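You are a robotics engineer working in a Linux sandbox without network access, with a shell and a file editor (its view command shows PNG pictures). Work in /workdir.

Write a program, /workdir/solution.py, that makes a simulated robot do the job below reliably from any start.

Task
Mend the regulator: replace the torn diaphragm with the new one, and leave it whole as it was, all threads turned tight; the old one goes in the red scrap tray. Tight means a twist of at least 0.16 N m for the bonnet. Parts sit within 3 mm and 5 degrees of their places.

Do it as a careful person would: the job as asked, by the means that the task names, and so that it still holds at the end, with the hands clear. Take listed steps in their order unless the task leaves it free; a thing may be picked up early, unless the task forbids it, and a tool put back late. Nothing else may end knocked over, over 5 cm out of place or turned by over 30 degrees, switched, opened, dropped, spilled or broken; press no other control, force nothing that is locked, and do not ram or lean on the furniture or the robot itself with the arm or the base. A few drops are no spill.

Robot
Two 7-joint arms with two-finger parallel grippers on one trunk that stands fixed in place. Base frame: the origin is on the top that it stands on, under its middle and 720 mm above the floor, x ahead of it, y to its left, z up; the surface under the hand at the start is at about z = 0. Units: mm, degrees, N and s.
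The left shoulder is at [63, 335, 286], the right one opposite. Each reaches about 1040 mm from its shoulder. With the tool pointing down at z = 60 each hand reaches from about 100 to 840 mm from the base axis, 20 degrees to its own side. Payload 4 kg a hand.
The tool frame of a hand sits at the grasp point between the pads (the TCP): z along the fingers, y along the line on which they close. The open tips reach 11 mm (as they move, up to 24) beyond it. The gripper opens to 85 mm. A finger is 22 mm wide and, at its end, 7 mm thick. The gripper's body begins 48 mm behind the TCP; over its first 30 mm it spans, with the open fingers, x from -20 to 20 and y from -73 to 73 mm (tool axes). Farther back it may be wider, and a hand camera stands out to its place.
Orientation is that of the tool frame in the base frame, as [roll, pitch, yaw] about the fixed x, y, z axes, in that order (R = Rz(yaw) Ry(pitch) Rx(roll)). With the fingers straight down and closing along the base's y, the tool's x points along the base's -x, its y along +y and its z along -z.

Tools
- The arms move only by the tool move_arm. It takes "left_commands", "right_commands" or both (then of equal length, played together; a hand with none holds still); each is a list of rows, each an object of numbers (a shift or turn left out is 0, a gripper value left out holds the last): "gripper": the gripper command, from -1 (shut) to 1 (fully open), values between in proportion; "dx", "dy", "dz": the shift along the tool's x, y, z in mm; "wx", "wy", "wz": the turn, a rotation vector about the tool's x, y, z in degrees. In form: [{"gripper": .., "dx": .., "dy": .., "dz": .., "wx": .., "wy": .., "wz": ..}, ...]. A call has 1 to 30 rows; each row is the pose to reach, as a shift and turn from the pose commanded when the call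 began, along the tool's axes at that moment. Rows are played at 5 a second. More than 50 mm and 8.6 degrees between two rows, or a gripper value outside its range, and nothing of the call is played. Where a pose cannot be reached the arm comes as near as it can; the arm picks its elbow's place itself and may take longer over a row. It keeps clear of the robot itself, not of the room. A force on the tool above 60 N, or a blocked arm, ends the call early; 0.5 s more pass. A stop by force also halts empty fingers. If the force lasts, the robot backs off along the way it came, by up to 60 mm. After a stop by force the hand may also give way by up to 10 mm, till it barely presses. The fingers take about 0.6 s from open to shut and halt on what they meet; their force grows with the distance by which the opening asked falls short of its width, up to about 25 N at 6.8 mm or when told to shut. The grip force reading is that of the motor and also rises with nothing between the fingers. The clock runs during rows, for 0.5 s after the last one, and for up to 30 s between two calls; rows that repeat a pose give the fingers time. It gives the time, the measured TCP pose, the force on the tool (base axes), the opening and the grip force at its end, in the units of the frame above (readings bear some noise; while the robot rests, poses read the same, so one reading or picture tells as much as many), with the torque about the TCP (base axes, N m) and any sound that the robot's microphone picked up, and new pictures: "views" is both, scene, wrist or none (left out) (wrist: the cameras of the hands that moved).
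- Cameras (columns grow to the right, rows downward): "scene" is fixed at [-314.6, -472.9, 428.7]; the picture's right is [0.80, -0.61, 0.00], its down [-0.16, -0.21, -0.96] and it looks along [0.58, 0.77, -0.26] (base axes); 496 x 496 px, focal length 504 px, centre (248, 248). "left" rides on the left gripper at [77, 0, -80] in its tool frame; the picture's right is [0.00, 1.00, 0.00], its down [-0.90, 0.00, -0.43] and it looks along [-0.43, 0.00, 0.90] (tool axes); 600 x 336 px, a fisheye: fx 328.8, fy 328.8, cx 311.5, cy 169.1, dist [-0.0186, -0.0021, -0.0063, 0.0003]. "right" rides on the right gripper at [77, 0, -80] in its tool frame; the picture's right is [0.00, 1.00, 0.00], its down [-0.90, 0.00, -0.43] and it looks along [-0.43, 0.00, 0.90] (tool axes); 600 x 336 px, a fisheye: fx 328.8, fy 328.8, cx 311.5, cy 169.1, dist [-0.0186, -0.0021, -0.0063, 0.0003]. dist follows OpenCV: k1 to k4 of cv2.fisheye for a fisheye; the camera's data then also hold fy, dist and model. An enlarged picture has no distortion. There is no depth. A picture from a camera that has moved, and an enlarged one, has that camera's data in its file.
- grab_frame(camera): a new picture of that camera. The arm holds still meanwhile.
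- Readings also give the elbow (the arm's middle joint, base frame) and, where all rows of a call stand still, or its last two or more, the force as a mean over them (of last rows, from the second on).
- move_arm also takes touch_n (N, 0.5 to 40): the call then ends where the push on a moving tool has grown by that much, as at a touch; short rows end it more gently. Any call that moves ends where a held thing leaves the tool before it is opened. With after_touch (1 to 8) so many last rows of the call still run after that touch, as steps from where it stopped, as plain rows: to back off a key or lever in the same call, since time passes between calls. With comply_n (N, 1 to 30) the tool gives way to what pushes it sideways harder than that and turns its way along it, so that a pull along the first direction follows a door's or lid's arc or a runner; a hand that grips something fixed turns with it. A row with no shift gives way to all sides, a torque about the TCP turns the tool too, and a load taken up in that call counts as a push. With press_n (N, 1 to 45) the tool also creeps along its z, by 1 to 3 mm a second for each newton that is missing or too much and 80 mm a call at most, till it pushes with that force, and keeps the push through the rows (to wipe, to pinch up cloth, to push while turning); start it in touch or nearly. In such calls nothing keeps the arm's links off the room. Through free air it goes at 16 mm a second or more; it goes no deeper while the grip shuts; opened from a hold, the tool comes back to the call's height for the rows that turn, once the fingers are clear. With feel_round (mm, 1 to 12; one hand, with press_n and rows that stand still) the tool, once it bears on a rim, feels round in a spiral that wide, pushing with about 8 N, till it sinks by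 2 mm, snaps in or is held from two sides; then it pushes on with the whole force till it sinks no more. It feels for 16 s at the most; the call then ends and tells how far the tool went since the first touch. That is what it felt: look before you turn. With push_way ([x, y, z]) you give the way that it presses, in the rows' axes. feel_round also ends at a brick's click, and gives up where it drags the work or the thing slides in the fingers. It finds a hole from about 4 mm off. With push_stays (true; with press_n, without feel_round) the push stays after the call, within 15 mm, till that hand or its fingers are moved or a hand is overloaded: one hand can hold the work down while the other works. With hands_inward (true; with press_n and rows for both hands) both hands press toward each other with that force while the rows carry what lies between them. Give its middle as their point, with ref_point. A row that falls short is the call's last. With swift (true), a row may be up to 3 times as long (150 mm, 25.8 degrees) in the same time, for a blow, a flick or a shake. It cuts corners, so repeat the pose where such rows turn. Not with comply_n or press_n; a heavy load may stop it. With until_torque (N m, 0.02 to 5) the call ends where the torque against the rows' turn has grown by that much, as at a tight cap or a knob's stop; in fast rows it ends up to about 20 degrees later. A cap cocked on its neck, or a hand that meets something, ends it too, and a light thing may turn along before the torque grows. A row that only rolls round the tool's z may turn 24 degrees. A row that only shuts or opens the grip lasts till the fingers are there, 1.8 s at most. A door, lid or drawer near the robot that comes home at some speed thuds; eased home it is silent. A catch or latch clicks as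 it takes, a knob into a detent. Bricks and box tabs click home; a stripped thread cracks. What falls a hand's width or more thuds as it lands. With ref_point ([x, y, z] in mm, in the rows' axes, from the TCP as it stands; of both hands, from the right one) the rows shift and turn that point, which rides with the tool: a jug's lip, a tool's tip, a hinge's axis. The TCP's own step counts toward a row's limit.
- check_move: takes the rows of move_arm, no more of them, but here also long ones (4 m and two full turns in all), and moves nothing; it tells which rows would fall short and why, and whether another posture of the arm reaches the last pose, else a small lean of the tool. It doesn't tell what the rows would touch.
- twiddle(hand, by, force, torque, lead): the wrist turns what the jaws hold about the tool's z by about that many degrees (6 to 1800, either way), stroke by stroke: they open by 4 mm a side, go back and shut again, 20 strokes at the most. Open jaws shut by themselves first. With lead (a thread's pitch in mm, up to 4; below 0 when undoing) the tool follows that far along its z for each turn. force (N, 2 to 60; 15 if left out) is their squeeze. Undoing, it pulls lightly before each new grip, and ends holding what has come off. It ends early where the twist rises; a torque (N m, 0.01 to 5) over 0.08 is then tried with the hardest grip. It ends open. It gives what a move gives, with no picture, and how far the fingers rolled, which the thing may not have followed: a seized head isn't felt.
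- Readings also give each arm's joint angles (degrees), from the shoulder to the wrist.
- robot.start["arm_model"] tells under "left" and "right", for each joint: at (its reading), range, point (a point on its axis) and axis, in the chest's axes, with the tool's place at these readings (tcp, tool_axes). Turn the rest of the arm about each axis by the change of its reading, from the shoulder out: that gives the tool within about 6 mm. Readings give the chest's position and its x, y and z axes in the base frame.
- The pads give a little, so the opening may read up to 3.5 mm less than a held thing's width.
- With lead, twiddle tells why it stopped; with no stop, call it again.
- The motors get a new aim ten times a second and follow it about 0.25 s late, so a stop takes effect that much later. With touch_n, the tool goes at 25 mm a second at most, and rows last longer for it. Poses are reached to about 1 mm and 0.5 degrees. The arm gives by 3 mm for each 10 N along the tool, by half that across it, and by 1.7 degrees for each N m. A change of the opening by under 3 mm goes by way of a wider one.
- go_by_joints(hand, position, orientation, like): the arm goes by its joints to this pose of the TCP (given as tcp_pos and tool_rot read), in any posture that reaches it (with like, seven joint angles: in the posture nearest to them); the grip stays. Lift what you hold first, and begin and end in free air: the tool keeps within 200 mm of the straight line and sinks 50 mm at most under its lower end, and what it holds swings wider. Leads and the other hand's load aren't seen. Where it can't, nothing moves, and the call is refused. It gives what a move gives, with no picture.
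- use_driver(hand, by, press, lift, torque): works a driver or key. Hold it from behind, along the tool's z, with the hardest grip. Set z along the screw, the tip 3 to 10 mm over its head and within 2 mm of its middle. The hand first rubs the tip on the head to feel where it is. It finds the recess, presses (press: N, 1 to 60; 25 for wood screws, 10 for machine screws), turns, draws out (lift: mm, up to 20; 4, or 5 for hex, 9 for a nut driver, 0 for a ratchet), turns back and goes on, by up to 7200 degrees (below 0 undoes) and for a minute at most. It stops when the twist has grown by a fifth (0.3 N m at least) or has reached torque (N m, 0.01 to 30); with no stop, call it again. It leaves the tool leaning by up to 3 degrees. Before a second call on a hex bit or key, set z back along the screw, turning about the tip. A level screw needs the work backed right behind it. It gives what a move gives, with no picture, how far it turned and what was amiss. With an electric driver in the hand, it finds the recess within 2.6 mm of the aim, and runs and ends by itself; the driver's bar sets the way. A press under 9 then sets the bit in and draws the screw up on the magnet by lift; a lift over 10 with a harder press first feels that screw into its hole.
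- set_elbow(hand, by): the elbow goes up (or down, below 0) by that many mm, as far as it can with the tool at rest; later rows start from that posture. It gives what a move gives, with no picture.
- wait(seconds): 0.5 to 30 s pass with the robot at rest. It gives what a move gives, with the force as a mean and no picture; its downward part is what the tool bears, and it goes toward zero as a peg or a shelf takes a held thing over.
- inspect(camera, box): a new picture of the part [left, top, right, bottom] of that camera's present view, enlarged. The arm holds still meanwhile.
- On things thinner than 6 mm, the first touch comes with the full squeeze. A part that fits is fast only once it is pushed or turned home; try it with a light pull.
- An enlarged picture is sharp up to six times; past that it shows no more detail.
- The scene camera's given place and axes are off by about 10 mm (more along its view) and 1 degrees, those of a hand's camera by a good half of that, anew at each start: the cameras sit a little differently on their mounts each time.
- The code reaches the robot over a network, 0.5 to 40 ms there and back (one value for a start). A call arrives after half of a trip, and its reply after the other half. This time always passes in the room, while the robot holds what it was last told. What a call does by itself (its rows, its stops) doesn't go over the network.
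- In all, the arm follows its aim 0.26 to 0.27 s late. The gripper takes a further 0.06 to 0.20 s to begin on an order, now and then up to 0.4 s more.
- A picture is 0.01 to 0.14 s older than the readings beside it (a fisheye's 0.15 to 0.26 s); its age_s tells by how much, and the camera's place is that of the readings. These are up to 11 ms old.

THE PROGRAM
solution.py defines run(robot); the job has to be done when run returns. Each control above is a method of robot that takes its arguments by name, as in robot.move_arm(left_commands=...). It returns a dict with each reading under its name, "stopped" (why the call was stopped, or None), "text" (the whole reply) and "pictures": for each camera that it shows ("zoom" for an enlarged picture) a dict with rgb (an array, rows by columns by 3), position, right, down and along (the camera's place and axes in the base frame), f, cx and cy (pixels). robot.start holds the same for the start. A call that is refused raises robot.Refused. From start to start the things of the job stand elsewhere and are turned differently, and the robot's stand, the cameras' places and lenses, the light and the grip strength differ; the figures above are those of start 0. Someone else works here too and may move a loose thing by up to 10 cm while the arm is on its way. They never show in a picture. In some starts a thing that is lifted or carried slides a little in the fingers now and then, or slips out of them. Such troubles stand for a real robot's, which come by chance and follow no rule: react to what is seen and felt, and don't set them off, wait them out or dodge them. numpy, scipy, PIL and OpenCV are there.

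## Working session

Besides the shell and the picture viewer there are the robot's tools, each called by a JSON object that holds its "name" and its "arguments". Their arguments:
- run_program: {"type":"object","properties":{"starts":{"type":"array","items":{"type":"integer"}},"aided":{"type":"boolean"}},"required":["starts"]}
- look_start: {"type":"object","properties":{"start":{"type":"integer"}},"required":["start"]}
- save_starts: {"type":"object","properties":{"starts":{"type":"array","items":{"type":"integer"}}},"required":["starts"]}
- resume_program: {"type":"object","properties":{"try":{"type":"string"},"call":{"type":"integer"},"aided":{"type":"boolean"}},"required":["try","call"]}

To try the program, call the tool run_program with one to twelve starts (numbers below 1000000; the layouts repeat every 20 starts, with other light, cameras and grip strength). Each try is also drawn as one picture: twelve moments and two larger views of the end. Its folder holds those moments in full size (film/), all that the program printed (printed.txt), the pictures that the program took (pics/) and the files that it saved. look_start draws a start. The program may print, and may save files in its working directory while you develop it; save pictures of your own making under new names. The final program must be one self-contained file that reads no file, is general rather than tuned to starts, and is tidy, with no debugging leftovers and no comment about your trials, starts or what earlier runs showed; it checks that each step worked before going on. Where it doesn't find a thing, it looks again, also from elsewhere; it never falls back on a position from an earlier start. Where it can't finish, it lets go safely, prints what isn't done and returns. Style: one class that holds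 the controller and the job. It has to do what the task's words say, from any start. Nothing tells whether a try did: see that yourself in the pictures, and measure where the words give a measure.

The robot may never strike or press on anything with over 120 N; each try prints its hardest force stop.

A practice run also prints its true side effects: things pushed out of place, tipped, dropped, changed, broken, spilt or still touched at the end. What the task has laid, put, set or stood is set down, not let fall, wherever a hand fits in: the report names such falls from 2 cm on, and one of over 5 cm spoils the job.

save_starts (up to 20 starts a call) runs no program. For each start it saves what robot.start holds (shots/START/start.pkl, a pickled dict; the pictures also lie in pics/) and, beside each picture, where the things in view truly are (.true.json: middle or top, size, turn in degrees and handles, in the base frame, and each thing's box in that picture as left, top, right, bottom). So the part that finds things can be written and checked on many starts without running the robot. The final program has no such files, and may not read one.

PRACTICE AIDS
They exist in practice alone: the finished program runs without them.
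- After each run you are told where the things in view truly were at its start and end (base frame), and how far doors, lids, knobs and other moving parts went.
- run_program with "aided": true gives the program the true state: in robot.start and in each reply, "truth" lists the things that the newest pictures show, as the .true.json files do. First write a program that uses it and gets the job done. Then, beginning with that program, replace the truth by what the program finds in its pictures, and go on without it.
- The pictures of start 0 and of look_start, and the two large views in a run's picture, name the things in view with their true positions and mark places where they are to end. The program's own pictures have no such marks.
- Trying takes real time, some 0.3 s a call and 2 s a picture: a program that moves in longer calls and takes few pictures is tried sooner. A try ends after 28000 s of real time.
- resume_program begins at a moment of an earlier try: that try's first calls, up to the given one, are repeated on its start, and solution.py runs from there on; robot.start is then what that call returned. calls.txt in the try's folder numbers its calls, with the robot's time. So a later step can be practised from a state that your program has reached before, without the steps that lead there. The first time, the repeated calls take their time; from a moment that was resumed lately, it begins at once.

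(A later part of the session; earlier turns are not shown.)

```bash
cd /workdir && sed -n 420,1000p main.py
```

```text
                if not self.holding():
                    return
                self.hold = None
                self.relax()
        raise RuntimeError('the bonnet does not come off')

    def tighten(self):
        self.approach(self.plan_grasp(BONNET))
        height, turned = BONNET.seat, 0
        for stroke in range(14):
            self.grip_bonnet(height, 90)
            if stroke == 0:
                self.nudge([0, 0, -1.5])
            start = self.yaw()
            stopped = self.turn(180, until_torque=0.15)
            turned += start - self.yaw()
            height = max(BONNET.seat - turned / 360 * PITCH, TIGHT_FOOT)
            if stopped and self.draw_tight(height):
                break
        else:
            raise RuntimeError('the bonnet does not get tight')
        self.open_fingers(BONNET.width + PLAY)
        self.check_bonnet_home(turned)

    def draw_tight(self, height):
        """Turn on in small steps till the twist is there; False if the bonnet still runs freely."""
        for grip in (BONNET.grip, SKIRT_GRIP):
            self.grip_bonnet(height, 20, grip)
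            rest, twists = self.rest_twist, []
            while len(twists) < 25 and sum(twist > 0.1 for twist in twists) < 8:
                self.turn(2, hold=1)
                twists.append(self.twist() - rest)
                if twists[-1] >= TIGHT_AIM:
                    break
            best = max(twists)
            if best >= TIGHT + 0.05:
                print(f'The bonnet was tightened with {best:.2f} N m.')
                return True
            if best < 0.1:
                return False
        raise RuntimeError('the fingers slip on the bonnet before it is tight')

    def check_bonnet_home(self, turned):
        """A bonnet that has jammed on its way stands too high."""
        pose = self.poses[BONNET.name] = placed([*self.body, TIGHT_FOOT])
        views = []
        for twist in (30, -50):
            self.rise(TIGHT_FOOT + BONNET.height + HOVER)
            self.move(self.tool()[0], easy_yaw(self.body) + twist, hold=2)
            views.append(self.zoom(middle(BONNET, pose), 55))
        seen = fit_place(views, BONNET, pose, free_height=True)
        if seen.foot[2] > TIGHT_FOOT + 2.5:
            raise RuntimeError(f'the bonnet jammed {seen.foot[2] - TIGHT_FOOT:.0f} mm high after {turned:.0f} degrees')

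    def grip_bonnet(self, foot, twist, grip=BONNET.grip):
        """Let go, roll the wrist to the given twist and grip the bonnet on the body anew."""
        gap = BONNET.width + PLAY if grip == BONNET.grip else 2 * BONNET.radius + 14
        self.open_fingers(max(gap, self.opening() + 12) if self.opening() > 55 else gap)
        target = np.array([*self.body, foot + grip])
        self.roll_to(easy_yaw(self.body) + twist)
        if self.tool()[0][2] > target[2] + 4 and self.nudge([0, 0, target[2] - self.tool()[0][2]], step=5, touch_n=6):
            raise RuntimeError('the fingers do not get round the bonnet')
        self.move(target, easy_yaw(self.body) + twist, hold=1)
        self.settle(target)
        self.rest_twist = self.reading['right_torque'][2]
        self.close_fingers()
        if not BONNET.width - 4 < self.opening() < 2 * BONNET.radius + 3:
            raise RuntimeError('the bonnet is not between the fingers')

    def turn(self, angle, step=15, hold=0, **options):
        """Roll the tool along the thread; above 0 screws in."""
        count = int(np.ceil(abs(angle) / step))
        angles = [angle * min(k, count) / count for k in range(1, count + hold + 1)]
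        return self.play([row((0, 0, a / 360 * PITCH), (0, 0, a)) for a in angles], **options)

    def roll_to(self, yaw):
        angle = self.yaw() - yaw
        count = int(np.ceil(abs(angle) / 23))
        if abs(angle) > 8:
            self.play([row(turn=(0, 0, angle * k / count)) for k in range(1, count + 1)])

    def twist(self):
        """The torque about the vertical, as the mean of a few readings."""
        torques = [self.reading['right_torque'][2]]
        for _ in range(3):
            self.reading = self.robot.wait(seconds=0.5)
            torques.append(self.reading['right_torque'][2])
        return float(np.mean(torques))

    # ------------------------------------------------------------ picking up

    def pick(self, part):
        """One try at gripping the part where it is."""
        self.locate(part)
        grasp = self.plan_grasp(part)
        if not (grasp and self.approach(grasp)):
            return False
        for _ in range(5):
            moved = self.measure(part)
            if moved is None or moved < 2.5:
                break
        if moved is None:
            self.shunned.append(grasp)
            return False
        planned, grasp = grasp, self.plan_grasp(part, keep=grasp)
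        if norm(grasp.point - planned.point) > 15:
            return False
        self.move([*grasp.point[:2], grasp.hover], grasp.yaw, grasp.tilt, hold=1)
        self.nudge(grasp.point - self.tool()[0], step=4, touch_n=4)
        if norm(self.tool()[0] - grasp.point) < 5:
            self.settle(grasp.point)
        if norm(self.tool()[0] - grasp.point) > 3.5:
            self.shunned.append(grasp)
        else:
            moved = self.measure(part)
            if moved is not None and moved < 3:
                self.close_fingers()
                if abs(self.opening() - grasp.width) < 5:
                    self.take_hold(part, self.poses[part.name], grasp.right_it)
                    return True
                self.open_fingers(grasp.gap)
                self.lost.add(part.name)
        self.rise(grasp.hover)
        return False

    def plan_grasp(self, part, keep=None):
        """The best way to grip the part as it was last seen, or the given way moved to that place."""
        pose = self.poses[part.name]
        slant = tilt_of(pose.axis)
        if slant < 8:
            ways = [(pose, easy_yaw(pose.foot) + twist, 0, True) for twist in TWISTS]
        else:
            ends = [pose, placed(pose.foot + part.height * pose.axis, -pose.axis)][:1 + (part is SPRING and slant > 70)]
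            ways = [(end, azimuth_of(end.axis) + side, tilt, right_it) for end in ends
                    for side, tilt, right_it in ((180, -min(slant, 25), True), (180, 0, False), (0, 0, False))]
        grasps = []
        for way, (end, yaw, tilt, right_it) in enumerate(ways):
            axes = tool_axes(yaw, tilt)
            level, width = part.waist if slant > 50 else (part.grip - 12, part.width)
            contact = end.foot + level * end.axis
            floor = lowest(part, end) + 3 + 11 * abs(axes[2, 0]) - tip_reach(width) * axes[2, 2]
            point = contact - axes[:, 2] * max(12, (contact[2] - floor) / axes[2, 2])
            twist = wrap(yaw - easy_yaw(point))
            top = middle(part, end)[2] + part.height / 2 * abs(end.axis[2]) + part.radius * norm(end.axis[:2])
            grasps.append(Record(way=way, part=part, pose=end, point=point, yaw=easy_yaw(point) + twist, tilt=tilt,
                                 width=width, gap=width + PLAY, hover=top + HOVER, right_it=right_it, twist=twist))
        if keep:
            grasp = grasps[keep.way]
            self.poses[part.name] = grasp.pose
            return grasp
        clutter = self.obstacles(part)

        def cost(grasp):
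            failed = sum(norm(other.point - grasp.point) < 20 and abs(wrap(other.yaw - grasp.yaw)) < 20
                         and other.tilt == grasp.tilt for other in self.shunned)
            return crowding(clutter, grasp.point, grasp.yaw, grasp.tilt, grasp.gap) + 20 * failed + 8 * (not grasp.right_it)
        for grasp in sorted(grasps, key=cost):
            if abs(grasp.twist) <= MAX_TWIST and self.reachable(grasp.point, grasp.yaw, grasp.tilt):
                return grasp
        raise RuntimeError(f'the {part.name} is out of reach')

    def approach(self, grasp):
        """Bring the open hand over the part; False if something is in the way."""
        xy = grasp.point[:2]
        height = max(TRAVEL, grasp.hover)
        if norm(self.tool()[0][:2] - xy) > 12 or abs(self.yaw() - grasp.yaw) > 20:
            self.rise(height)
            self.move([*xy, max(height, min(self.tool()[0][2], 310))], grasp.yaw, grasp.tilt, gap=grasp.gap)
        self.move([*xy, max(grasp.hover, min(self.tool()[0][2], 115))], grasp.yaw, grasp.tilt, gap=grasp.gap, hold=2)
        if self.tool()[0][2] > grasp.hover + 3:
            self.nudge([*xy, grasp.hover] - self.tool()[0], step=5, hold=2, touch_n=4)
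        if norm(self.tool()[0] - [*xy, grasp.hover]) > 8:
            self.shunned.append(grasp)
            self.rise(height)
            return False
        return True

    def take_hold(self, part, pose, right_it=True):
        """Note how the part lies in the shut fingers, and how the camera sees it there."""
        tcp, axes = self.tool()
        foot, axis = (pose.foot - tcp) @ axes, pose.axis @ axes
        grasp = np.array([foot[0], foot[2], np.degrees(np.arctan2(axis[0], -axis[2]))])
        self.hold = Record(part=part, grasp=grasp, first=grasp, askew=tilt_of(pose.axis) > 4, right_it=right_it)
        self.hold.first_seen = self.see_held()

    def held_pose(self, tcp=None, axes=None, grasp=None, aside=0.0):
        """The pose of the held part for a pose of the tool, by default the present one."""
        tcp, axes = self.tool() if tcp is None else (tcp, axes)
        x, z, lean = self.hold.grasp if grasp is None else grasp
        lean = np.radians(lean)
        return placed(tcp + axes @ [x, aside, z], axes @ [np.sin(lean), 0, -np.cos(lean)])

    def see_held(self):
        """The part's place and lean in the fingers as the picture shows them, or None."""
        part, (tcp, axes) = self.hold.part, self.tool()
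        if part is TORN:
            return None
        view = self.zoom(middle(part, self.held_pose()) + 4 * axes[:, 2], part.height / 3 + part.radius + 12)

        def grasp_at(values):
            return self.hold.grasp + [values[0] - np.radians(values[2]) * part.height / 3, values[1], values[2]]

        def pose_at(values):
            return self.held_pose(tcp, axes, grasp_at(values), values[3])
        values = fit([view], part, pose_at, [3, 5, 8, 1], rounds=3)
        return grasp_at(values) if likeness(view, part, pose_at(values)) > 0.5 else None

    def holding(self):
        """Whether the part is still in the fingers; if not, it counts as lost."""
        if self.hold and self.opening() < 5:
            self.poses[self.hold.part.name] = self.held_pose()
            self.lost.add(self.hold.part.name)
            self.hold = None
        return bool(self.hold)

    def check_hold(self):
        """Look whether the held part has slid; False if it is gone."""
        if not self.holding():
            return False
        hold, seen = self.hold, self.see_held()
        if seen is not None:
            change = seen - (hold.first if hold.first_seen is None else hold.first_seen)
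            sight = hold.first[:2] - self.lens_place[[0, 2]]
            sideways = (change[0] * sight[1] - change[1] * sight[0]) / norm(sight)
            if abs(sideways) > 1.0 or norm(change[:2]) > 4 or abs(change[2]) > 6:
                hold.grasp, hold.askew = hold.first + change, True
        return True

    # ------------------------------------------------------------ carrying and putting down

    def station(self, xy, height, yaw, tilt):
        """The TCP that puts the held part over xy with its lowest point at the given height."""
        pose = self.held_pose(np.zeros(3), tool_axes(yaw, tilt))
        return np.array([*(xy - middle(self.hold.part, pose)[:2]), height - lowest(self.hold.part, pose)])

    def held_height(self):
        return lowest(self.hold.part, self.held_pose())

    def upright_tilt(self):
        """The tool's tilt that rights the held part as far as the table allows."""
        lean = self.hold.grasp[2]
        return float(np.clip(lean, -35, 65)) if self.hold.right_it and abs(lean) > 1 else 0.0

    def lift(self):
        """Raise the held part straight up till it clears the regulator."""
        part = self.hold.part
        if self.held_height() < part.carry - 20:
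            if self.nudge([0, 0, 20], step=5, touch_n=12) and self.holding():
                self.relax()
                self.let_go(self.tool()[0][2] + HOVER)
                self.lost.add(part.name)
        while self.holding() and self.held_height() < part.carry - 4:
            self.move(self.tool()[0] + [0, 0, part.carry - self.held_height()], step=CARRY_STEP, hold=2)
            self.check_hold()
        return self.holding()

    def carry(self, xy, height, yaw):
        """Take the held part over xy and lower it by touch to the given height."""
        if not self.lift():
            return False
        tilt = self.upright_tilt()
        self.move(self.station(xy, self.hold.part.carry, yaw, tilt), yaw, tilt, step=CARRY_STEP, hold=2)
        if not self.check_hold():
            return False
        tilt = self.upright_tilt()
        self.move(self.station(xy, self.hold.part.carry, yaw, tilt), yaw, tilt, step=CARRY_STEP, hold=1)
        if self.holding():
            self.nudge([0, 0, height - self.held_height()], step=5, hold=2, touch_n=4)
        return self.check_hold()

    def set_aside(self):
        """Stand the held part on a free spot near the regulator."""
        spot, yaw = self.free_spot()
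        return self.set_down(spot, 0, yaw)

    def set_down(self, xy, floor, yaw):
        part = self.hold.part
        if not self.carry(xy, floor + 18, yaw):
            return False
        if self.held_height() < floor + 24:
            tilt = self.upright_tilt()
            self.move(self.station(xy, floor + 12, yaw, tilt), yaw, tilt, step=6, touch_n=3)
            if self.holding() and self.held_height() > floor + 4:
                self.nudge([0, 0, floor - 8 - self.held_height()], step=1.6, touch_n=2.5)
        if not self.holding():
            return False
        if self.held_height() > floor + 18:
            self.clutter[norm(GROUND[..., :2] - xy, axis=-1) < 30] = 1
            return False
        pose = self.held_pose()
        if tilt_of(pose.axis) < 45:
            pose = placed([*pose.foot[:2], floor])
        self.poses[part.name] = pose
        self.let_go(floor + part.height + HOVER)
        return self.measure(part) is not None

    def install(self):
        """Put the held part into its seat in the body; False if it isn't there afterwards."""
        part, yaw = self.hold.part, easy_yaw(self.body)
        if not self.lift() or self.hold.askew or not self.carry(self.body, part.entry + 8, yaw) or self.hold.askew:
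            return False
        for _ in range(3):
            height = min(self.held_height() + 2, part.entry + 4)
            self.settle([*self.body, height], self.held_pose)
            self.nudge([0, 0, part.seat - 4 - height], step=1.5, touch_n=5)
            if not self.holding():
                return False
            if self.held_pose().foot[2] < part.seat + 1.2:
                break
        else:
            self.play([row()] * 3, press_n=10, feel_round=3)
            self.relax()
            if not self.holding() or self.held_pose().foot[2] > part.seat + 1.5:
                return False
            self.settle([*self.body, self.held_pose().foot[2]], self.held_pose)
        self.let_go(part.seat + part.height + HOVER)
        return self.seated(part)

    def let_go(self, height):
        self.relax()
        self.open_fingers(self.opening() + PLAY)
        self.hold = None
        self.rise(height)
        self.move(self.tool()[0], tilt=0, hold=2)

    def obstacles(self, part):
        """The clutter map with the other loose things where they are now."""
        clutter = self.clutter.copy()
        clutter[norm(GROUND[..., :2] - self.body, axis=-1) < 62] = 1
        for other in (BONNET, SPRING, NEW, TORN, TRAY):
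            if other is not part:
                clutter[norm(GROUND[..., :2] - middle(other, self.poses[other.name])[:2], axis=-1) < other.radius + 3] = 1
        return clutter

    def free_spot(self):
        """A bare place near the regulator, and the yaw at which the hand has most room there."""
        part, tilt = self.hold.part, self.upright_tilt()
        clutter = self.obstacles(part)
        room = cv2.distanceTransform((clutter < 0.3).astype(np.uint8), cv2.DIST_L2, 5) * CELL
        cost = (0.3 * norm(GROUND[..., :2] - self.body, axis=-1) - np.minimum(room, 60)
                + np.maximum(0, 170 - norm(GROUND, axis=-1)) + 1000 * (room < part.radius + 6))
        twists = TWISTS if self.hold.right_it else [np.copysign(105, -self.hold.grasp[2]) * 0 + 105, -105]
        options = []
        for _ in range(8):
            cell = np.unravel_index(np.argmin(cost), cost.shape)
            spot = GROUND[cell][:2]
            if cost[cell] > 500:
                break
            for yaw in easy_yaw(spot) + np.array(twists if tilt < 30 else range(-120, 121, 20)):
                point = self.station(spot, 0, yaw, tilt)
                options.append((cost[cell] / 5 + crowding(clutter, point, yaw, tilt, self.opening() + PLAY), spot, point, yaw))
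            cost[norm(GROUND - GROUND[cell], axis=-1) < 35] = 1000
        for _, spot, point, yaw in sorted(options, key=lambda option: option[0])[:40]:
            if self.reachable(point, yaw, tilt):
                return spot, yaw
        raise RuntimeError(f'there is no free place for the {part.name}')

    def best_yaw(self, point, gap):
        clutter = self.obstacles(TRAY)
        for yaw in sorted(easy_yaw(point) + np.array(TWISTS), key=lambda yaw: crowding(clutter, point, yaw, 0, gap)):
            if self.reachable(point, yaw, 0):
                return yaw
        raise RuntimeError('the scrap tray is out of reach')

    # ------------------------------------------------------------ finding things

    def find_regulator(self, shots):
        self.grey = np.median(np.concatenate([shot.picture['rgb'].reshape(-1, 3) for shot in shots]), axis=0)
        views = [self.view(shot) for shot in shots]
        for pose in self.candidates(BONNET, views)[:3]:
            ring = np.concatenate([pose.foot * [1, 1, 0] + np.c_[CIRCLE * r, np.zeros(len(CIRCLE))] for r in (76, 84)])
            colours = []
            for shot, view in zip(shots, views):
                for column, line in np.round(project(view, ring)).astype(int):
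                    if 0 <= line < view.free.shape[0] and 0 <= column < view.free.shape[1] and view.free[line, column]:
                        colours.append(shot.picture['rgb'][line, column])
            self.grey = np.median(colours, axis=0)
            if self.calibrate(pose.foot[:2]):
                return True
        return False

    def calibrate(self, xy):
        """Find the camera's mount and the regulator's axis from views of the bonnet from all round."""
        mark, shots = np.array([0, 0, 18.0]), []
        pose = placed([*xy, TIGHT_FOOT])
        self.mount = np.zeros(6)
        for (x, y, height), twist in CALIBRATION_POSES:
            yaw = easy_yaw(xy) + twist
            point = [*pose.foot[:2], height] + tool_axes(yaw) @ [x, y, 0]
            if not self.reachable(point, yaw, 0):
                return False
            self.move(point, yaw, hold=3)
            shots.append(self.shoot(middle(BONNET, pose), 62))
            if len(shots) == 1:
                view = self.view(shots[0])
                seen = fit_place([view], BONNET, pose, free_height=True)
                if likeness(view, BONNET, seen) < 0.7 or abs(seen.foot[2] - TIGHT_FOOT) > 30:
                    return False
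                pose = fit_place([view], BONNET, pose)

        def errors(values, sightings):
            self.mount = values[:6]
            terms = [values[:3] / 6, values[3:6] / 0.6]
            for shot, sighting in zip(shots, sightings):
                camera = self.camera(shot.picture)
                miss = camera.axes @ (np.r_[values[6:], TIGHT_FOOT] + mark - camera.position) - sighting
                far = norm(sighting)
                deep = miss @ sighting / far
                terms.append([*(miss - deep * sighting / far) / 0.2, deep / far / 0.008])
            return np.concatenate(terms)

        for _ in range(2):
            sightings = []
            for shot in shots:
                view = self.view(shot)
                ray = (pose.foot + mark - view.position) / norm(pose.foot + mark - view.position)
                ways = np.vstack([across(ray), 3 * ray])
                values = fit([view], BONNET, lambda v: placed(pose.foot + v @ ways), [4, 4, 3], rounds=3)
                sightings.append(view.axes @ (pose.foot + values @ ways + mark - view.position))
            solution = least_squares(errors, np.r_[self.mount, pose.foot[:2]], args=(sightings,), loss='soft_l1')
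            self.mount, pose = solution.x[:6], placed([*solution.x[6:], TIGHT_FOOT])
        if np.median(norm(solution.fun[6:].reshape(-1, 4), axis=1)) > 4:
            self.mount = np.zeros(6)
            return False
        self.body = pose.foot[:2]
        return True

    def candidates(self, part, views):
        """The poses in which wide views from several places show the part, the likeliest first."""
        last = self.poses.get(part.name)
        points = []
        for point in crossings(views, part, 30 if self.body is None else 16):
            if self.body is None:
                low, high = 35, 115
            else:
                low, high = -20, 150 if norm(point[:2] - self.body) < 75 else 50
            if low < point[2] < high and norm(point[:2]) < 620:
                points.append(point)
        if last:
            points.sort(key=lambda point: norm(point[:2] - last.foot[:2]))
        found = []
        for point in points[:12]:
            cuts = [cut_out(view, point, part.height / 2 + part.radius + 15) for view in views]
            cuts = [cut for cut in cuts if cut and evidence(cut, part.colour)[30:90, 30:90].max() > 0]
            if len(cuts) < 2:
                continue

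            def rating(pose):
                return np.mean(sorted(likeness(cut, part, pose) for cut in cuts)[-2:])
            pose = fit_place(cuts, part, placed(point - [0, 0, 0.3 * part.height]), free_height=True)
            if part.name in self.lost and part is not TRAY:
                starts = [leaning(tilt, azimuth) for tilt in (25, 105) for azimuth in range(0, 360, 60 if tilt < 90 else 45)]
                rough = max((fit_pose(cuts, part, point, axis, rounds=1) for axis in [*starts, -UP]),
                            key=lambda tried: overlap(cuts, part, tried))
                tilted = fit_pose(cuts, part, middle(part, rough), rough.axis)
                if tilt_of(tilted.axis) > 10 and rating(tilted) > rating(pose) + 0.04:
                    pose = tilted
            ground = lowest(part, pose)
            if self.body is not None:
                if norm(middle(part, pose)[:2] - self.body) > 100 and not -9 < ground < 14:
                    continue
                if ground < 3.5 or part is TRAY:
                    pose.foot[2] -= ground if part is not TRAY else pose.foot[2]
            score = rating(pose)
            if score > 0.5:
                found.append((score - (norm(pose.foot[:2] - last.foot[:2]) / 1000 if last else 0), pose))
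        return [pose for _, pose in sorted(found, key=lambda item: -item[0])]

    def recognise(self, part, views):
        return next(iter(self.candidates(part, views)), None)

    def search(self, part):
        """Look for the part from one lookout after another."""
        last = self.poses.get(part.name)
        near = last.foot[:2] if last else self.body
        views = []
        for point, yaw in sorted(LOOKOUTS, key=lambda lookout: norm(
                lookout[0][:2] - 90 * tool_axes(lookout[1])[:2, 0] - near)):
            views.append(self.view(self.look_from(point, yaw)))
            pose = self.recognise(part, views[-4:]) if len(views) >= 3 else None
            if pose:
                return pose
        raise RuntimeError(f'the {part.name} was not found')

    def locate(self, part):
        if part.name in self.lost:
            self.poses[part.name] = self.search(part)
            self.lost.discard(part.name)
        return self.poses[part.name]

    def measure(self, part):
        """Look closely at the part; how far it is from where it was thought, or None if it isn't there."""
        old = self.poses[part.name]
        view = self.zoom(middle(part, old), part.height / 3 + part.radius + 12)
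        if tilt_of(old.axis) < 1:
            new = fit_place([view], part, old)
        else:
            new = fit_pose([view], part, middle(part, old), old.axis, free_height=False)
        if likeness(view, part, new) < 0.55:
            self.lost.add(part.name)
            return None
        self.poses[part.name] = new
        self.lost.discard(part.name)
        return norm(middle(part, new) - middle(part, old))

    def seated(self, part):
        """Look whether the part sits in its seat in the body."""
        point = np.array([*self.body, part.seat + part.height + HOVER])
        if norm(self.tool()[0] - point) > 8:
            self.rise(TRAVEL)
            self.move([*self.body, TRAVEL], easy_yaw(self.body), gap=60)
            self.move(point, hold=2)
        self.poses[part.name] = placed([*self.body, part.seat])
        off = self.measure(part)
        if off is not None and off < 2.6:
            return True
        self.lost.add(part.name)
        return False

    def check_tray(self):
        """Make sure that the tray is still where it was."""
        pose = self.poses[TRAY.name]
        self.rise(TRAVEL)
        yaw = self.best_yaw([*pose.foot[:2], TRAVEL], 85)
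        self.move([*pose.foot[:2], TRAVEL], yaw, gap=85, hold=2)
        view = cut_out(self.view(self.shoot()), middle(TRAY, pose), 100)
        pose = fit_place([view], TRAY, pose)
        self.poses[TRAY.name] = pose if likeness(view, TRAY, pose) > 0.5 else self.search(TRAY)

    def look_from(self, point, yaw):
        self.rise(min(point[2], 330))
        self.move(point, yaw, 0, gap=85, hold=2)
        return self.shoot()

    def shoot(self, point=None, radius=None):
        """A wide picture, or an enlarged one of what lies within the radius round the point."""
        tcp, axes = self.tool()
        if point is None:
            picture = self.robot.grab_frame(camera='right')['pictures']['right']
        else:
            nominal = dict(zip(('right', 'down', 'along'), self.lens_axes @ axes.T), position=tcp + axes @ self.lens_place)
            camera = self.camera({**self.lens, **nominal})
            size = np.array(self.lens['rgb'].shape[1::-1])
            half = np.clip(camera.f * radius / norm(point - camera.position), 40, size[1] / 2 - 1)
            pixel = np.clip(project(camera, point), half, size - half)
            box = [int(value) for value in (*(pixel - half), *(pixel + half))]
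            picture = self.robot.inspect(camera='right', box=box)['pictures']['zoom']
        return Record(picture=picture, tcp=tcp, axes=axes, opening=self.opening(), point=point)

    def zoom(self, point, radius):
        return self.view(self.shoot(point, radius))

    def camera(self, picture):
        """The camera's lens and its true place for a picture."""
        axes = np.array([picture[key] for key in ('right', 'down', 'along')])
        return Record(position=np.array(picture['position']) + self.mount[:3] @ axes,
                      axes=Rotation.from_rotvec(self.mount[3:], degrees=True).as_matrix() @ axes,
                      f=picture['f'], centre=np.array([picture['cx'], picture['cy']]),
                      dist=picture['dist'] if picture.get('model') == 'fisheye' else None)

    def view(self, shot):
        """A picture made ready for fitting: log colours relative to the mat, the fingers masked."""
        view, rgb = self.camera(shot.picture), np.asarray(shot.picture['rgb'], np.float32)
        if shot.point is not None:
            rgb = cv2.resize(rgb, None, fx=0.5, fy=0.5, interpolation=cv2.INTER_AREA)
            view.f, view.centre = view.f / 2, (view.centre - 0.5) / 2
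        view.scale = view.f / (view.position[2] if shot.point is None else norm(shot.point - view.position))
        view.log = np.log(cv2.GaussianBlur(rgb, (0, 0), 0.6) / self.grey.astype(np.float32) + 0.065) - np.log(np.float32(1.065))
        view.free, view.maps = np.ones(rgb.shape[:2], np.uint8), {}
        gap, tip = shot.opening / 2, tip_reach(shot.opening)
        links = [(12, [(gap - 0.5, -20), (gap + 9, -20), (gap - 0.5, tip + 1), (gap + 9, tip + 1)]),
                 (14, [(gap + 5, -20), (gap + 24, -20), (gap + 5, tip - 8), (gap + 15, tip - 8)]),
                 (20, [(gap + 2, -48), (75, -48), (gap + 2, -14), (75, -14)])]
        for (half, corners), side in product(links, (-1, 1)):
            points = np.array([(x, side * y, z) for x in (-half, half) for y, z in corners])
            fill_hull(view.free, view, shot.tcp + points @ shot.axes.T, 0)
        return view

    # ------------------------------------------------------------ moving

    def tool(self, hand='right'):
```

```bash
cd /workdir && cat data.py && cat vis0.py | head -200 && ls
```

```text
import pickle,cv2,numpy as np
def load(run):
    L=pickle.load(open(f'runs/{run}/log.pkl','rb'))
    for e in L:
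        for k in ('wide','zoom'):
            if k in e: e[k]['rgb']=cv2.imdecode(e[k]['rgb'],1)
    return L
def sheet(ims,n,w,labels=None,out='t.png'):
    o=[]
    for i,im in enumerate(ims):
        im=np.ascontiguousarray(im[...,::-1]) if im.ndim==3 else cv2.cvtColor(im,cv2.COLOR_GRAY2BGR)
        s=w/im.shape[1]; im=cv2.resize(im,None,fx=s,fy=s,interpolation=cv2.INTER_AREA if s<1 else cv2.INTER_LINEAR)[:,:w]
        if labels: cv2.putText(im,str(labels[i]),(3,14),0,0.5,(0,255,255),1)
        o.append(im)
    rows=[]
    for i in range(0,len(o),n):
        r=o[i:i+n]; c=np.zeros((max(x.shape[0] for x in r),w*n,3),np.uint8)
        for k,x in enumerate(r): c[:x.shape[0],k*w:k*w+x.shape[1]]=x
        rows.append(c)
    cv2.imwrite(out,np.vstack(rows))
import glob,os
def allruns(pat='runs/01[12]*/log.pkl'): return sorted(os.path.basename(os.path.dirname(f)) for f in glob.glob(pat))
import numpy as np, cv2
from scipy.optimize import minimize, least_squares
from scipy.spatial.transform import Rotation as Rot
UP=np.array([0.,0,1])
ANG=np.linspace(0,2*np.pi,48,endpoint=False)
SHAPES={'bonnet':[(1.4,29.2,14.4,29.2,'green'),(14.4,29.2,27.4,16.1,'green'),(27.4,16.1,59.7,16.1,'green'),(59.7,17.2,72,17.2,'dark')],
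 'new':[(0.3,19.85,2.75,19.85,'blue'),(2.75,12.8,4.8,12.8,'steel'),(4.8,6,20.5,6,'steel')],
 'spring':[(1.1,10.2,37.9,10.2,'red')]}
class View:
    def __init__(s,pic,mount,white,tcp,R,opening):
        s.pic=pic; s.f=pic['f']; s.c=np.array([pic['cx'],pic['cy']]); s.dist=pic.get('dist'); s.set(mount)
        s.rgb=pic['rgb']
        if s.dist is None: s.rgb=cv2.resize(s.rgb,None,fx=.5,fy=.5,interpolation=cv2.INTER_AREA); s.f/=2; s.c=(s.c+0.5)/2-0.5
        s.close=15; s.shape=s.rgb.shape[:2]
        s.log=np.log(cv2.GaussianBlur(s.rgb.astype(np.float32),(0,0),0.6)/white+10); s.maps={}
        s.tcp,s.R,s.opening=tcp,R,opening; s.fingers()
    def set(s,mount):
        p=s.pic; C=np.array([p['right'],p['down'],p['along']]); s.pos=p['position']+mount[:3]@C; s.C=Rot.from_rotvec(mount[3:],degrees=True).as_matrix()@C
    def fingers(s):
        m=np.ones(s.shape,np.uint8); w=s.opening/2; tip=24-13*(s.opening/85)**2
        for sg in (-1,1):
            for box in ([(x,y,z) for x in (-12,12) for y in (w-0.5,w+9) for z in (-20,tip+1)],[(x,y,z) for x in (-14,14) for y,z in ((w+5,tip-8),(w+15,tip-8),(w+24,-20),(w+5,-20))],[(x,y,z) for x in (-20,20) for y in (w+2,75) for z in (-14,-48)]):
                P=s.tcp+(np.array(box)*[1,sg,1])@s.R.T
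                cv2.fillConvexPoly(m,cv2.convexHull(np.round(s.project(P)).astype(np.int32)),0)
        s.free=m
    def project(s,P):
        v=(np.asarray(P,float)-s.pos)@s.C.T
        if s.dist is None: return s.c+s.f*v[...,:2]/np.maximum(v[...,2:],1)
        r=np.linalg.norm(v[...,:2],axis=-1,keepdims=True)+1e-9; t=np.minimum(np.arctan2(r,v[...,2:]),1.3)
        return s.c+s.f*v[...,:2]/r*t*np.polyval([*s.dist[::-1],1],t*t)
    def ev(s,k):
        if k not in s.maps:
            R,G,B=cv2.split(s.log)
            if k=='green': e=(G-np.maximum(R,B-0.0)-0.12)/0.06
            if k=='blue': e=(np.minimum(B-R,3*(B-G))-0.55)/0.2
            if k=='red': e=(R-np.maximum(G,B)-0.5)/0.2
            if k=='dark': e=(np.median(G)-G-0.6)/0.3
            if k=='brass': e=(np.minimum(R,G)-B-0.25)/0.1
            e=np.clip(e,-1,1)
            if k=='red':
                n=s.close; e=cv2.morphologyEx(e,cv2.MORPH_CLOSE,cv2.getStructuringElement(cv2.MORPH_ELLIPSE,(n,n)))
            s.maps[k]=e*s.free
        return s.maps[k]
    def draw(s,shape,p,a):
        u=np.cross(a,[0.3,0.5,0.1]); u/=np.linalg.norm(u); ring=np.outer(np.cos(ANG),u)+np.outer(np.sin(ANG),np.cross(a,u))
        zc=(s.pos-p)@a; px=0.5*np.linalg.norm(s.pos-p)/s.f
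        im=np.zeros(s.shape,np.uint8); labs=[]
        for z0,r0,z1,r1,k in sorted(shape,key=lambda g:-abs((g[0]+g[2])/2-zc)):
            if k not in labs: labs.append(k)
            P=np.r_[p+z0*a+(r0-px)*ring,p+z1*a+(r1-px)*ring]
            cv2.fillConvexPoly(im,cv2.convexHull(np.round(np.clip(s.project(P),-2000,2000)*16).astype(np.int32)),labs.index(k)+1,8,4)
        return {k:cv2.compare(im,i+1,cv2.CMP_EQ) for i,k in enumerate(labs)}
    def score(s,shape,p,a,keys):
        d=s.draw(shape,p,a)
        return sum(cv2.mean(s.ev(k),d[k])[0]*cv2.countNonZero(d[k]) for k in keys)
def nm(f,x0,steps,n=2):
    x=np.array(x0,float); steps=np.array(steps,float)
    for i in range(n):
        r=minimize(f,x,method='Nelder-Mead',options=dict(initial_simplex=np.r_[[x],x+np.diag(steps)],xatol=0.03,fatol=1e9,maxfev=90*len(x))); x=r.x; steps=steps*0.3
    return x,r.fun
def overlay(v,shape,p,a):
    im=v.rgb.copy()
    for k,m in v.draw(shape,p,a).items(): cv2.drawContours(im,cv2.findContours(m,cv2.RETR_LIST,cv2.CHAIN_APPROX_NONE)[0],-1,(255,255,0),1)
    cv2.drawContours(im,cv2.findContours(v.free,cv2.RETR_LIST,cv2.CHAIN_APPROX_NONE)[0],-1,(255,0,255),1)
    return im
def white_of(rgb):
    m=np.median(rgb.reshape(-1,3),0); return (m/m.mean()).astype(np.float32)
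def calibrate(views,shape,b0,z=51,keys=('green',)):
    mount=np.zeros(6); b=np.array(b0,float); ref=np.array([0,0,18.])
    for it in range(2):
        obs=[]
        for v in views:
            v.set(mount); v.fingers(); v.maps={}; p0=np.r_[b,z]; ray=p0+ref-v.pos; ray/=np.linalg.norm(ray); e1=np.cross(ray,v.C[1]); e1/=np.linalg.norm(e1); E=np.array([e1,np.cross(ray,e1),ray*4])
            x,_=nm(lambda x:-v.score(shape,p0+x@E,UP,keys),[0,0,0],[4,4,2] if it==0 else [.7,.7,.7],2 if it==0 else 1)
            obs.append(v.C@(p0+x@E+ref-v.pos))
        def res(x):
            r=[x[:3]/6,x[3:6]/0.6]
            for v,o in zip(views,obs):
                v.set(x[:6]); q=v.C@(np.r_[x[6:],z]+ref-v.pos); n=o/np.linalg.norm(o); d=q-o; r+=[(d-(d@n)*n)/0.2,[d@n/np.linalg.norm(o)/0.008]]
            return np.concatenate(r)
        sol=least_squares(res,np.r_[mount,b]); mount,b=sol.x[:6],sol.x[6:]
    r=sol.fun[6:].reshape(-1,4)
    for v in views: v.set(mount)
    return mount,b,np.linalg.norm(r[:,:3],axis=1)*0.2,r[:,3]*0.8
data.py
e1.py
e2.py
e3.py
e4.py
e5.py
e6.py
e7.py
g_right.png
g_scene.png
lib.py
main.py
mounts.pkl
pics
probe.py
probe1.py
probe2.py
runs
sheet.py
shots
solution.py
start0
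t.png
vis0.py
```

```bash
cd /workdir && sed -n 1000,1110p main.py; cat probe.py | head -150; cat lib.py
```

```text
    def tool(self, hand='right'):
        return (np.array(self.reading[f'{hand}_tcp_pos'], float),
                Rotation.from_euler('xyz', self.reading[f'{hand}_tool_rot'], degrees=True).as_matrix())

    def opening(self):
        return self.reading['right_opening']

    def yaw(self):
        tcp, axes = self.tool()
        return easy_yaw(tcp) + wrap(azimuth_of(axes[:, 1]) - 90 - easy_yaw(tcp))

    def tilt(self):
        axes = self.tool()[1]
        return np.degrees(np.arctan2(axes[2, 0], -axes[2, 2]))

    def play(self, rows, **options):
        """Play rows with the right hand; why they were stopped, or None."""
        self.reading = self.robot.move_arm(right_commands=rows, **options)
        return self.reading['stopped']

    def row_to(self, point, yaw, tilt, gap=None):
        tcp, axes = self.tool()
        turn = Rotation.from_matrix(axes.T @ tool_axes(yaw, tilt)).as_rotvec(degrees=True)
        return row((point - tcp) @ axes, turn, gap)

    def move(self, point, yaw=None, tilt=None, step=40, hold=0, gap=None, **options):
        """Go straight to a pose; a yaw or tilt that is left out stays as it is."""
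        start = np.array([*self.tool()[0], self.yaw(), self.tilt()])
        if tilt is None:
            tilt = 0 if yaw is not None or abs(start[4]) < 1.5 else start[4]
        goal = np.array([*point, start[3] if yaw is None else yaw, tilt])
        count = int(max(1, np.ceil(norm((goal - start)[:3]) / step), np.ceil(norm((goal - start)[3:]) / 7.5)))
        poses = [start + (goal - start) * min(k, count) / count for k in range(1, count + hold + 1)]
        for first in range(0, len(poses), 22):
            rows = [self.row_to(pose[:3], pose[3], pose[4], gap) for pose in poses[first:first + 22]]
            stopped = self.play(rows, **options)
            if stopped and (options or (self.hold and not self.holding())):
                return
            if stopped:
                raise RuntimeError(f'the arm was stopped on its way ({stopped})')

    def nudge(self, shift, step=10, hold=0, **options):
        """Shift the hand without turning it; why it was stopped, or None."""
        shift = np.asarray(shift, float) @ self.tool()[1]
        count = int(np.clip(np.ceil(norm(shift) / step), 1, 30 - hold))
        return self.play([row(shift * min(k, count) / count) for k in range(1, count + hold + 1)], **options)

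    def settle(self, target, pose=None):
        """Creep till the TCP, or the foot of the pose that the function gives, is at the target."""
        for _ in range(6):
            error = target - (pose().foot if pose else self.tool()[0])
            if norm(error[:2]) < 0.4 and abs(error[2]) < 0.8:
                return
            if self.nudge(error * (0.85 if norm(error) > 2 else 0.6), step=4, hold=1):
                return

    def relax(self):
        """Give way to a push or pull along the vertical."""
        force = self.reading['right_contact_force'][2]
        if abs(force) > 4:
            self.nudge([0, 0, 0.3 * (force - np.sign(force) * 2)], hold=1)

    def rise(self, height):
        tcp = self.tool()[0]
        if tcp[2] < height - 1:
            self.move([*tcp[:2], height])

    def open_fingers(self, gap):
        self.play([row(gap=gap)] * 2)

    def close_fingers(self):
        self.play([row(gap=0)] * 3)

    def reachable(self, point, yaw, tilt):
        point = np.asarray(point, float)
        above = np.array([*point[:2], max(point[2], TRAVEL)])
        halfway = self.row_to((self.tool()[0] + above) / 2 + [0, 0, 60], (self.yaw() + yaw) / 2, 0)
        rows = [halfway, self.row_to(above, yaw, tilt), self.row_to(point, yaw, tilt)]
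        return 'every row is in reach' in self.robot.check_move(right_commands=rows)['text']

    def park_left_hand(self):
        """Lift the idle hand and take it out of the other's way."""
        for goal in ([*self.tool('left')[0][:2], LEFT_PARK[2]], LEFT_PARK):
            tcp, axes = self.tool('left')
            count = int(np.clip(np.ceil(norm(goal - tcp) / 40), 1, 30))
            rows = [row((goal - tcp) @ axes * k / count) for k in range(1, count + 1)]
            self.reading = self.robot.move_arm(left_commands=rows)
            if self.reading['stopped']:
                raise RuntimeError('the left arm could not be moved out of the way')

    def withdraw(self):
        """Set down what is still held, open the fingers and lift the hand clear."""
        try:
            if self.holding():
                self.nudge([0, 0, -5 - self.held_height()], step=4, touch_n=3)
            self.relax()
            self.open_fingers(min(85, self.opening() + PLAY))
            self.hold = None
            self.rise(300)
        except (RuntimeError, self.robot.Refused) as trouble:
            print(f'The hand could not be drawn back: {trouble}.')


def run(robot):
    RegulatorJob(robot).run()
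A=np.array
import builtins
def print(*a):
    t=' '.join(map(str,a))
    if any(k in t for k in ('SLID','DROP','MOVED','LYING','lost','missed','!!','felt','grip','elbow')): builtins.print(t[:230])
def wrap(a): return (a+180)%360-180
def nat(p): return np.degrees(np.arctan2(p[1]+330,p[0]-60))-180
class J(H):
    held=None; zmin=999; ncall=0
    def th(s,n,look=False):
        if look: s.last2=s.r.grab_frame(camera=s.h); src=s.last2
        else: src=s.last
        for t in src.get('truth') or []:
            if t['name']==n: return t
    def mv(s,p,yaw=None,**kw):
        p=A(p,float); p0,R0=s.pose(); y0=np.degrees(np.arctan2(-R0[1,0],-R0[0,0])); y0=nat(p0)+wrap(y0-nat(p0))
        if yaw is None: yaw=y0
        if abs(yaw-y0)>150: s.go((p+p0)/2,Rdown((yaw+y0)/2),**kw)
        s.go(p,Rdown(yaw),**kw)
    log=[]
    def snap(s,tag,pt=None,r=45,wide=True):
        rep=s.r.grab_frame(camera=s.h); pic=rep['pictures'][s.h]; e=dict(tag=tag,truth=rep.get('truth'),tcp=s.pose()[0],R=s.pose()[1],opening=s.last[s.h+'_opening'])
        def pack(p):
            p=dict(p); p['rgb']=cv2.imencode('.png',np.asarray(p['rgb'],np.uint8))[1]; return p
        if wide: e['wide']=pack(pic)
        if pt is not None:
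            v=A([pic['right'],pic['down'],pic['along']])@(A(pt)-A(pic['position'])); d=np.linalg.norm(v); th=np.arccos(v[2]/d); u=v[:2]/np.linalg.norm(v[:2])*th*pic['f']+[pic['cx'],pic['cy']]
            w=min(165,max(50,pic['f']*r/d)); u=np.clip(u,w,A([600,336])-w)
            e['zoom']=pack(s.r.inspect(camera=s.h,box=[int(u[0]-w),int(u[1]-w),int(u[0]+w),int(u[1]+w)])['pictures']['zoom'])
        s.log.append(e); pickle.dump(s.log,open('log.pkl','wb'))
    def up(s):
        return
        if abs(s.last['right_joint angles'][2])>15:
            a=s.last['right_joint angles']; s.last=s.r.set_elbow(hand='right',by=300); print('   elbow',[round(x) for x in a],'->',[round(x) for x in s.last['right_joint angles']],s.last['clock'])
    def rows(s,rows,**kw):
        s.ncall+=1
        if s.ncall>400: raise RuntimeError('too long')
        r=H.rows(s,rows,**kw); s.zmin=min(s.zmin,r['right_elbow'][2])
        extra=[x[:200] for x in r['text'].split('\n') if not x.startswith(('left_','right_','chest','clock','right joints','left joints','hardest','stops so')) and 'as was asked' not in x]
        if extra: print('   !!',r['clock'],r[s.h+'_tcp_pos'],extra)
        if s.held:
            t=s.th(s.held)
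            if t:
                p,R=s.pose(); o=R.T@(A(t['centre'])-p)
                if s.o is None or np.linalg.norm(o-s.o)>1.6 or abs(t['tilt']-s.tl)>1:
                    print('   held' if s.o is None else '   SLID',s.held,r['clock'],'tcp',p,'off',o.round(1),'tilt',t['tilt'],'op',r[s.h+'_opening'],r[s.h+'_finger_force']); s.o=o; s.tl=t['tilt']
        return r
    def can(s,c,z,yaw):
        p0,R0=s.pose()
        rows=[dict(zip(('dx','dy','dz','wx','wy','wz'),map(float,np.r_[R0.T@(A(p)-p0),Rot.from_matrix(R0.T@Rdown(yaw)).as_rotvec(degrees=True)]))) for p in ([c[0],c[1],190],[c[0],c[1],z])]
        return 'every row' in s.r.check_move(**{s.h+'_commands':rows})['text']
    def take(s,n,dz,w):
        for k in range(3):
            s.go([*s.pose()[0][:2],max(190,s.pose()[0][2])],grip=G(w))
            t=s.th(n,True)
            for q in ([250,0,350],[200,-60,350],[350,120,350]):
                if t is None: s.mv(q,nat(q)+(90 if q[0]==200 else 0)); t=s.th(n,True)
            if t is None: raise RuntimeError('lost '+n)
            c=A(t['centre']); z=t['foot_top_z'][0]+dz
            if t['tilt']>10: print('LYING',t); s.r.grab_frame(camera='scene'); s.mv([c[0],c[1],150]); s.snap('lying '+n,c,60); raise RuntimeError('lying')
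            for yaw in nat(c)+A([0,-30,30,-60,60,90,-90]):
                if s.can(c,z,yaw) and s.can(c-12*c/np.linalg.norm(c),z,yaw): break
            R=Rdown(yaw); s.mv([c[0],c[1],190],yaw); s.up(); s.go([c[0],c[1],t['foot_top_z'][1]+35],R)
            t2=s.th(n,True)
            if t2: s.snap('hover '+n,t2['centre'])
            if t2 is None or np.linalg.norm(A(t2['centre'])-c)>1.5: print('   MOVED',n,c,t2 and t2['centre']); continue
            s.fine(A([c[0],c[1],z]),R,step=15); s.snap('around '+n,c); s.grip(-1); s.th(n,True); s.held=n; s.o=None; s.grip(-1,1)
            if s.last[s.h+'_opening']>5: return
            print('   missed',n,s.th(n))
    def ok(s):
        t=s.th(s.held,s.last[s.h+'_opening']<5 or s.th(s.held) is None)
        if s.last[s.h+'_opening']<5 or t is None or np.linalg.norm(A(t['centre'])-s.pose()[0])>50:
            print('   DROPPED',s.held,t,s.pose()[0]); s.held=None; s.r.grab_frame(camera='scene'); return False
        return True
    def bring(s,n,dz,w,xy,zf,zc,ins=False,have=False):
        for k in range(3):
            if not have: s.take(n,dz,w)
            have=False
            s.go([*s.pose()[0][:2],zc+dz],step=20)
            if not s.ok(): continue
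            s.mv([*xy,zc+dz],nat(xy),step=20)
            if not s.ok(): continue
            t=s.th(n,True); off=A(t['centre'])-s.pose()[0]; dz2=s.pose()[0][2]-t['foot_top_z'][0]
            tgt=A([xy[0]-(off[0] if abs(off[0])>1 else 0),xy[1]-(off[1] if abs(off[1])>1 else 0),zf+dz2+(20 if n=='range spring' and ins else 9)])
            s.fine(tgt,Rdown(nat(xy)),step=20)
            if not s.ok(): continue
            s.snap('held '+n,s.th(n,True)['centre'],50)
            s.go([*tgt[:2],zf+dz2-3],step=1.5,touch_n=6 if ins else 2)
            t=s.th(n); print(n,'set',t['centre'],t['tilt'],t['foot_top_z'],'want',xy,zf)
            if ins and t['foot_top_z'][0]>zf+1.2:
                s.rows([{}]*3,press_n=10,feel_round=3); t=s.th(n,True); print(n,'felt',t['centre'],t['tilt'],t['foot_top_z'])
            s.held=None; s.grip(G(w)); t=s.th(n); print('   left',t['centre'],t['tilt'],t['foot_top_z']); s.go([*s.pose()[0][:2],t['foot_top_z'][1]+35]); s.snap('left '+n,t['centre']); return
def run(robot):
    l=H(robot,'left'); l.v=False; l.go([*l.pose()[0][:2],480]); l.go([200,560,480])
    h=J(robot,'right'); h.last=l.last; h.v=False
    T={t['name']:t for t in robot.start['truth']}
    h.go([*h.pose()[0][:2],380]); h.go([170,0,380],Rdown(0),hold=1); h.snap('survey'); h.go([260,0,380],Rdown(-60),hold=1); h.snap('survey'); h.go([300,130,380],Rdown(-130),hold=1); h.snap('survey')
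    for e in h.log:
        for t in e['truth']: T.setdefault(t['name'],t)
    b=A(T['bonnet']['centre'])[:2]; tr_=A(T['red scrap tray']['top'])[:2]; d=A(T['diaphragm']['centre'])[:2]
    u=(tr_-b)/np.linalg.norm(tr_-b); u=np.round(u); v=A([u[1],-u[0]])
    sp=sorted([b-u*a+v*c for a,c in ((130,-30),(130,70),(50,-120),(-50,-120),(0,-190),(0,100))],key=lambda q:(np.linalg.norm(q-d)<85)+2*(np.linalg.norm(q)<140))
    y=nat(b)
    for dy,z,ox,oy in ((0,260,0,0),(90,230,-25,0),(45,160,0,25),(0,155,20,0),(-45,230,0,-35),(-90,160,0,0)):
        R=Rdown(y+dy); h.go(A([*b,z])+R@[ox+(z-150)*0.25,oy,0],R,hold=2,grip=1); h.snap('cal',[*b,90],55)
    h.go([*b,160],grip=G(52)); h.fine(A([*b,106]),Rdown(y-90)); h.snap('around bonnet',[*b,75],50)
    for k in range(9):
        h.grip(-1)
        if k==0: h.turn(-6,step=3); print('grip',h.last['right_finger_force'],h.last['right_torque'])
        h.turn(-180+6*(k==0),lead=1.5,step=15)
        if k>=6:
            h.go(h.pose()[0]+[0,0,12],step=2,touch_n=6); f=h.last['right_contact_force'][2]; print('pull',k,f,h.pose()[0][2],h.th('bonnet')['foot_top_z'])
            if not h.last['stopped']: break
            h.go(h.pose()[0]+[0,0,f*0.3])
        z=h.pose()[0][2]; h.grip(G(52)); h.turn(180,step=23); h.fine(A([*b,z]),Rdown(y-90))
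    h.held='bonnet'; h.o=None
    try:
        h.bring('bonnet',55,55,sp[0],0,115,have=True)
        h.bring('range spring',40,40,sp[1],0,92)
        h.bring('torn diaphragm',32.5,30,tr_-u*15,4,85)
        h.go([*h.pose()[0][:2],150]); h.mv([*b,130]); h.snap('empty',[*b,60])
        h.bring('diaphragm',32.5,30,b,58,85,True)
        h.bring('range spring',40,40,b,63,92,True)
        h.bring('bonnet',55,55,b,56,115,True)
    except RuntimeError as e: print(e)
    print('elbow min',h.zmin)
import numpy as np, cv2, pickle
from scipy.spatial.transform import Rotation as Rot
def Rdown(yaw, tilt=0.0):
    return Rot.from_euler('z',yaw,degrees=True).as_matrix()@np.diag([-1.,1,-1])@Rot.from_euler('y',tilt,degrees=True).as_matrix()
def G(w): return float(np.clip(w/85*2-1,-1,1))
class H:
    def __init__(s,robot,h):
        s.r=robot; s.last=robot.start; s.h=h; s.v=True
    def pose(s):
        h=s.h
        return np.array(s.last[h+'_tcp_pos'],float),Rot.from_euler('xyz',s.last[h+'_tool_rot'],degrees=True).as_matrix()
    def rows(s,rows,**kw):
        s.last=s.r.move_arm(**{s.h+'_commands':rows},**kw); s.show(); return s.last
    def go(s,p,R=None,grip=None,step=40,hold=0,**kw):
        p0,R0=s.pose(); R=R0 if R is None else R; p=np.array(p,float)
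        rv=Rot.from_matrix(R0.T@R).as_rotvec(degrees=True); d=R0.T@(p-p0)
        n=int(max(1,np.ceil(np.linalg.norm(d)/step),np.ceil(np.linalg.norm(rv)/8)))
        if n+hold>30:
            pm=(p+p0)/2; Rm=R0@Rot.from_rotvec(rv/2,degrees=True).as_matrix()
            s.go(pm,Rm,grip,step); return s.go(p,R,grip,step,hold,**kw)
        rows=[]
        for k in list(range(1,n+1))+[n]*hold:
            r=dict(zip(('dx','dy','dz','wx','wy','wz'),map(float,np.r_[d,rv]*k/n)))
            if grip is not None: r['gripper']=grip
            rows.append(r)
        return s.rows(rows,**kw)
    def fine(s,p,R,n=3,**kw):
        s.go(p,R,hold=2,**kw)
        for i in range(n):
            if np.linalg.norm(s.pose()[0]-p)<0.5: break
            s.go(s.pose()[0]+0.5*(p-s.pose()[0]),hold=1)
    def grip(s,g,n=3,**kw): return s.rows([{'gripper':g}]*n,**kw)
    def turn(s,a,lead=0,step=20,hold=0,**kw):
        n=int(np.ceil(abs(a)/step))
        return s.rows([{'wz':a*k/n,'dz':lead*a*k/n/360} for k in list(range(1,n+1))+[n]*hold],**kw)
    def show(s):
        l=s.last;h=s.h
        if s.v: print(l['clock'],l[h+'_tcp_pos'],l[h+'_tool_rot'],'F',l.get(h+'_mean force',l[h+'_contact_force']),'T',l[h+'_torque'],'op',l[h+'_opening'],l[h+'_finger_force'],'J',[round(j) for j in l[h+'_joint angles']],*[x[:150].replace('the force on the tool changed by as much as was asked; the commanded pose now lies on the row\'s line, as far along as the tool got','TOUCH') for x in [y.replace('the force on the tool changed by as much as was asked; the commanded pose now lies on the row\'s line, as far along as the tool got','TOUCH') for y in l['text'].split('\n')] if not x.startswith(('left_','right_','chest','clock','right joints','left joints'))])
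    def tr(s,*names):
        rep=s.r.grab_frame(camera=s.h)
        d={}
        for t in rep.get('truth') or []:
            d[t['name']]=t
            if t['name'] in names: print('   T',t['name'],t['centre'],'yaw',t['yaw'],'tilt',t['tilt'],t['foot_top_z'])
        return d

    def t(s,*names):
        for t in s.last.get('truth') or []:
            if t['name'] in names: print('   T',t['name'],t['centre'],'yaw',t['yaw'],'tilt',t['tilt'],t['foot_top_z'])
    def tw(s,**kw):
        s.last=s.r.twiddle(hand=s.h,**kw); print(kw); s.show(); s.t('bonnet')
```

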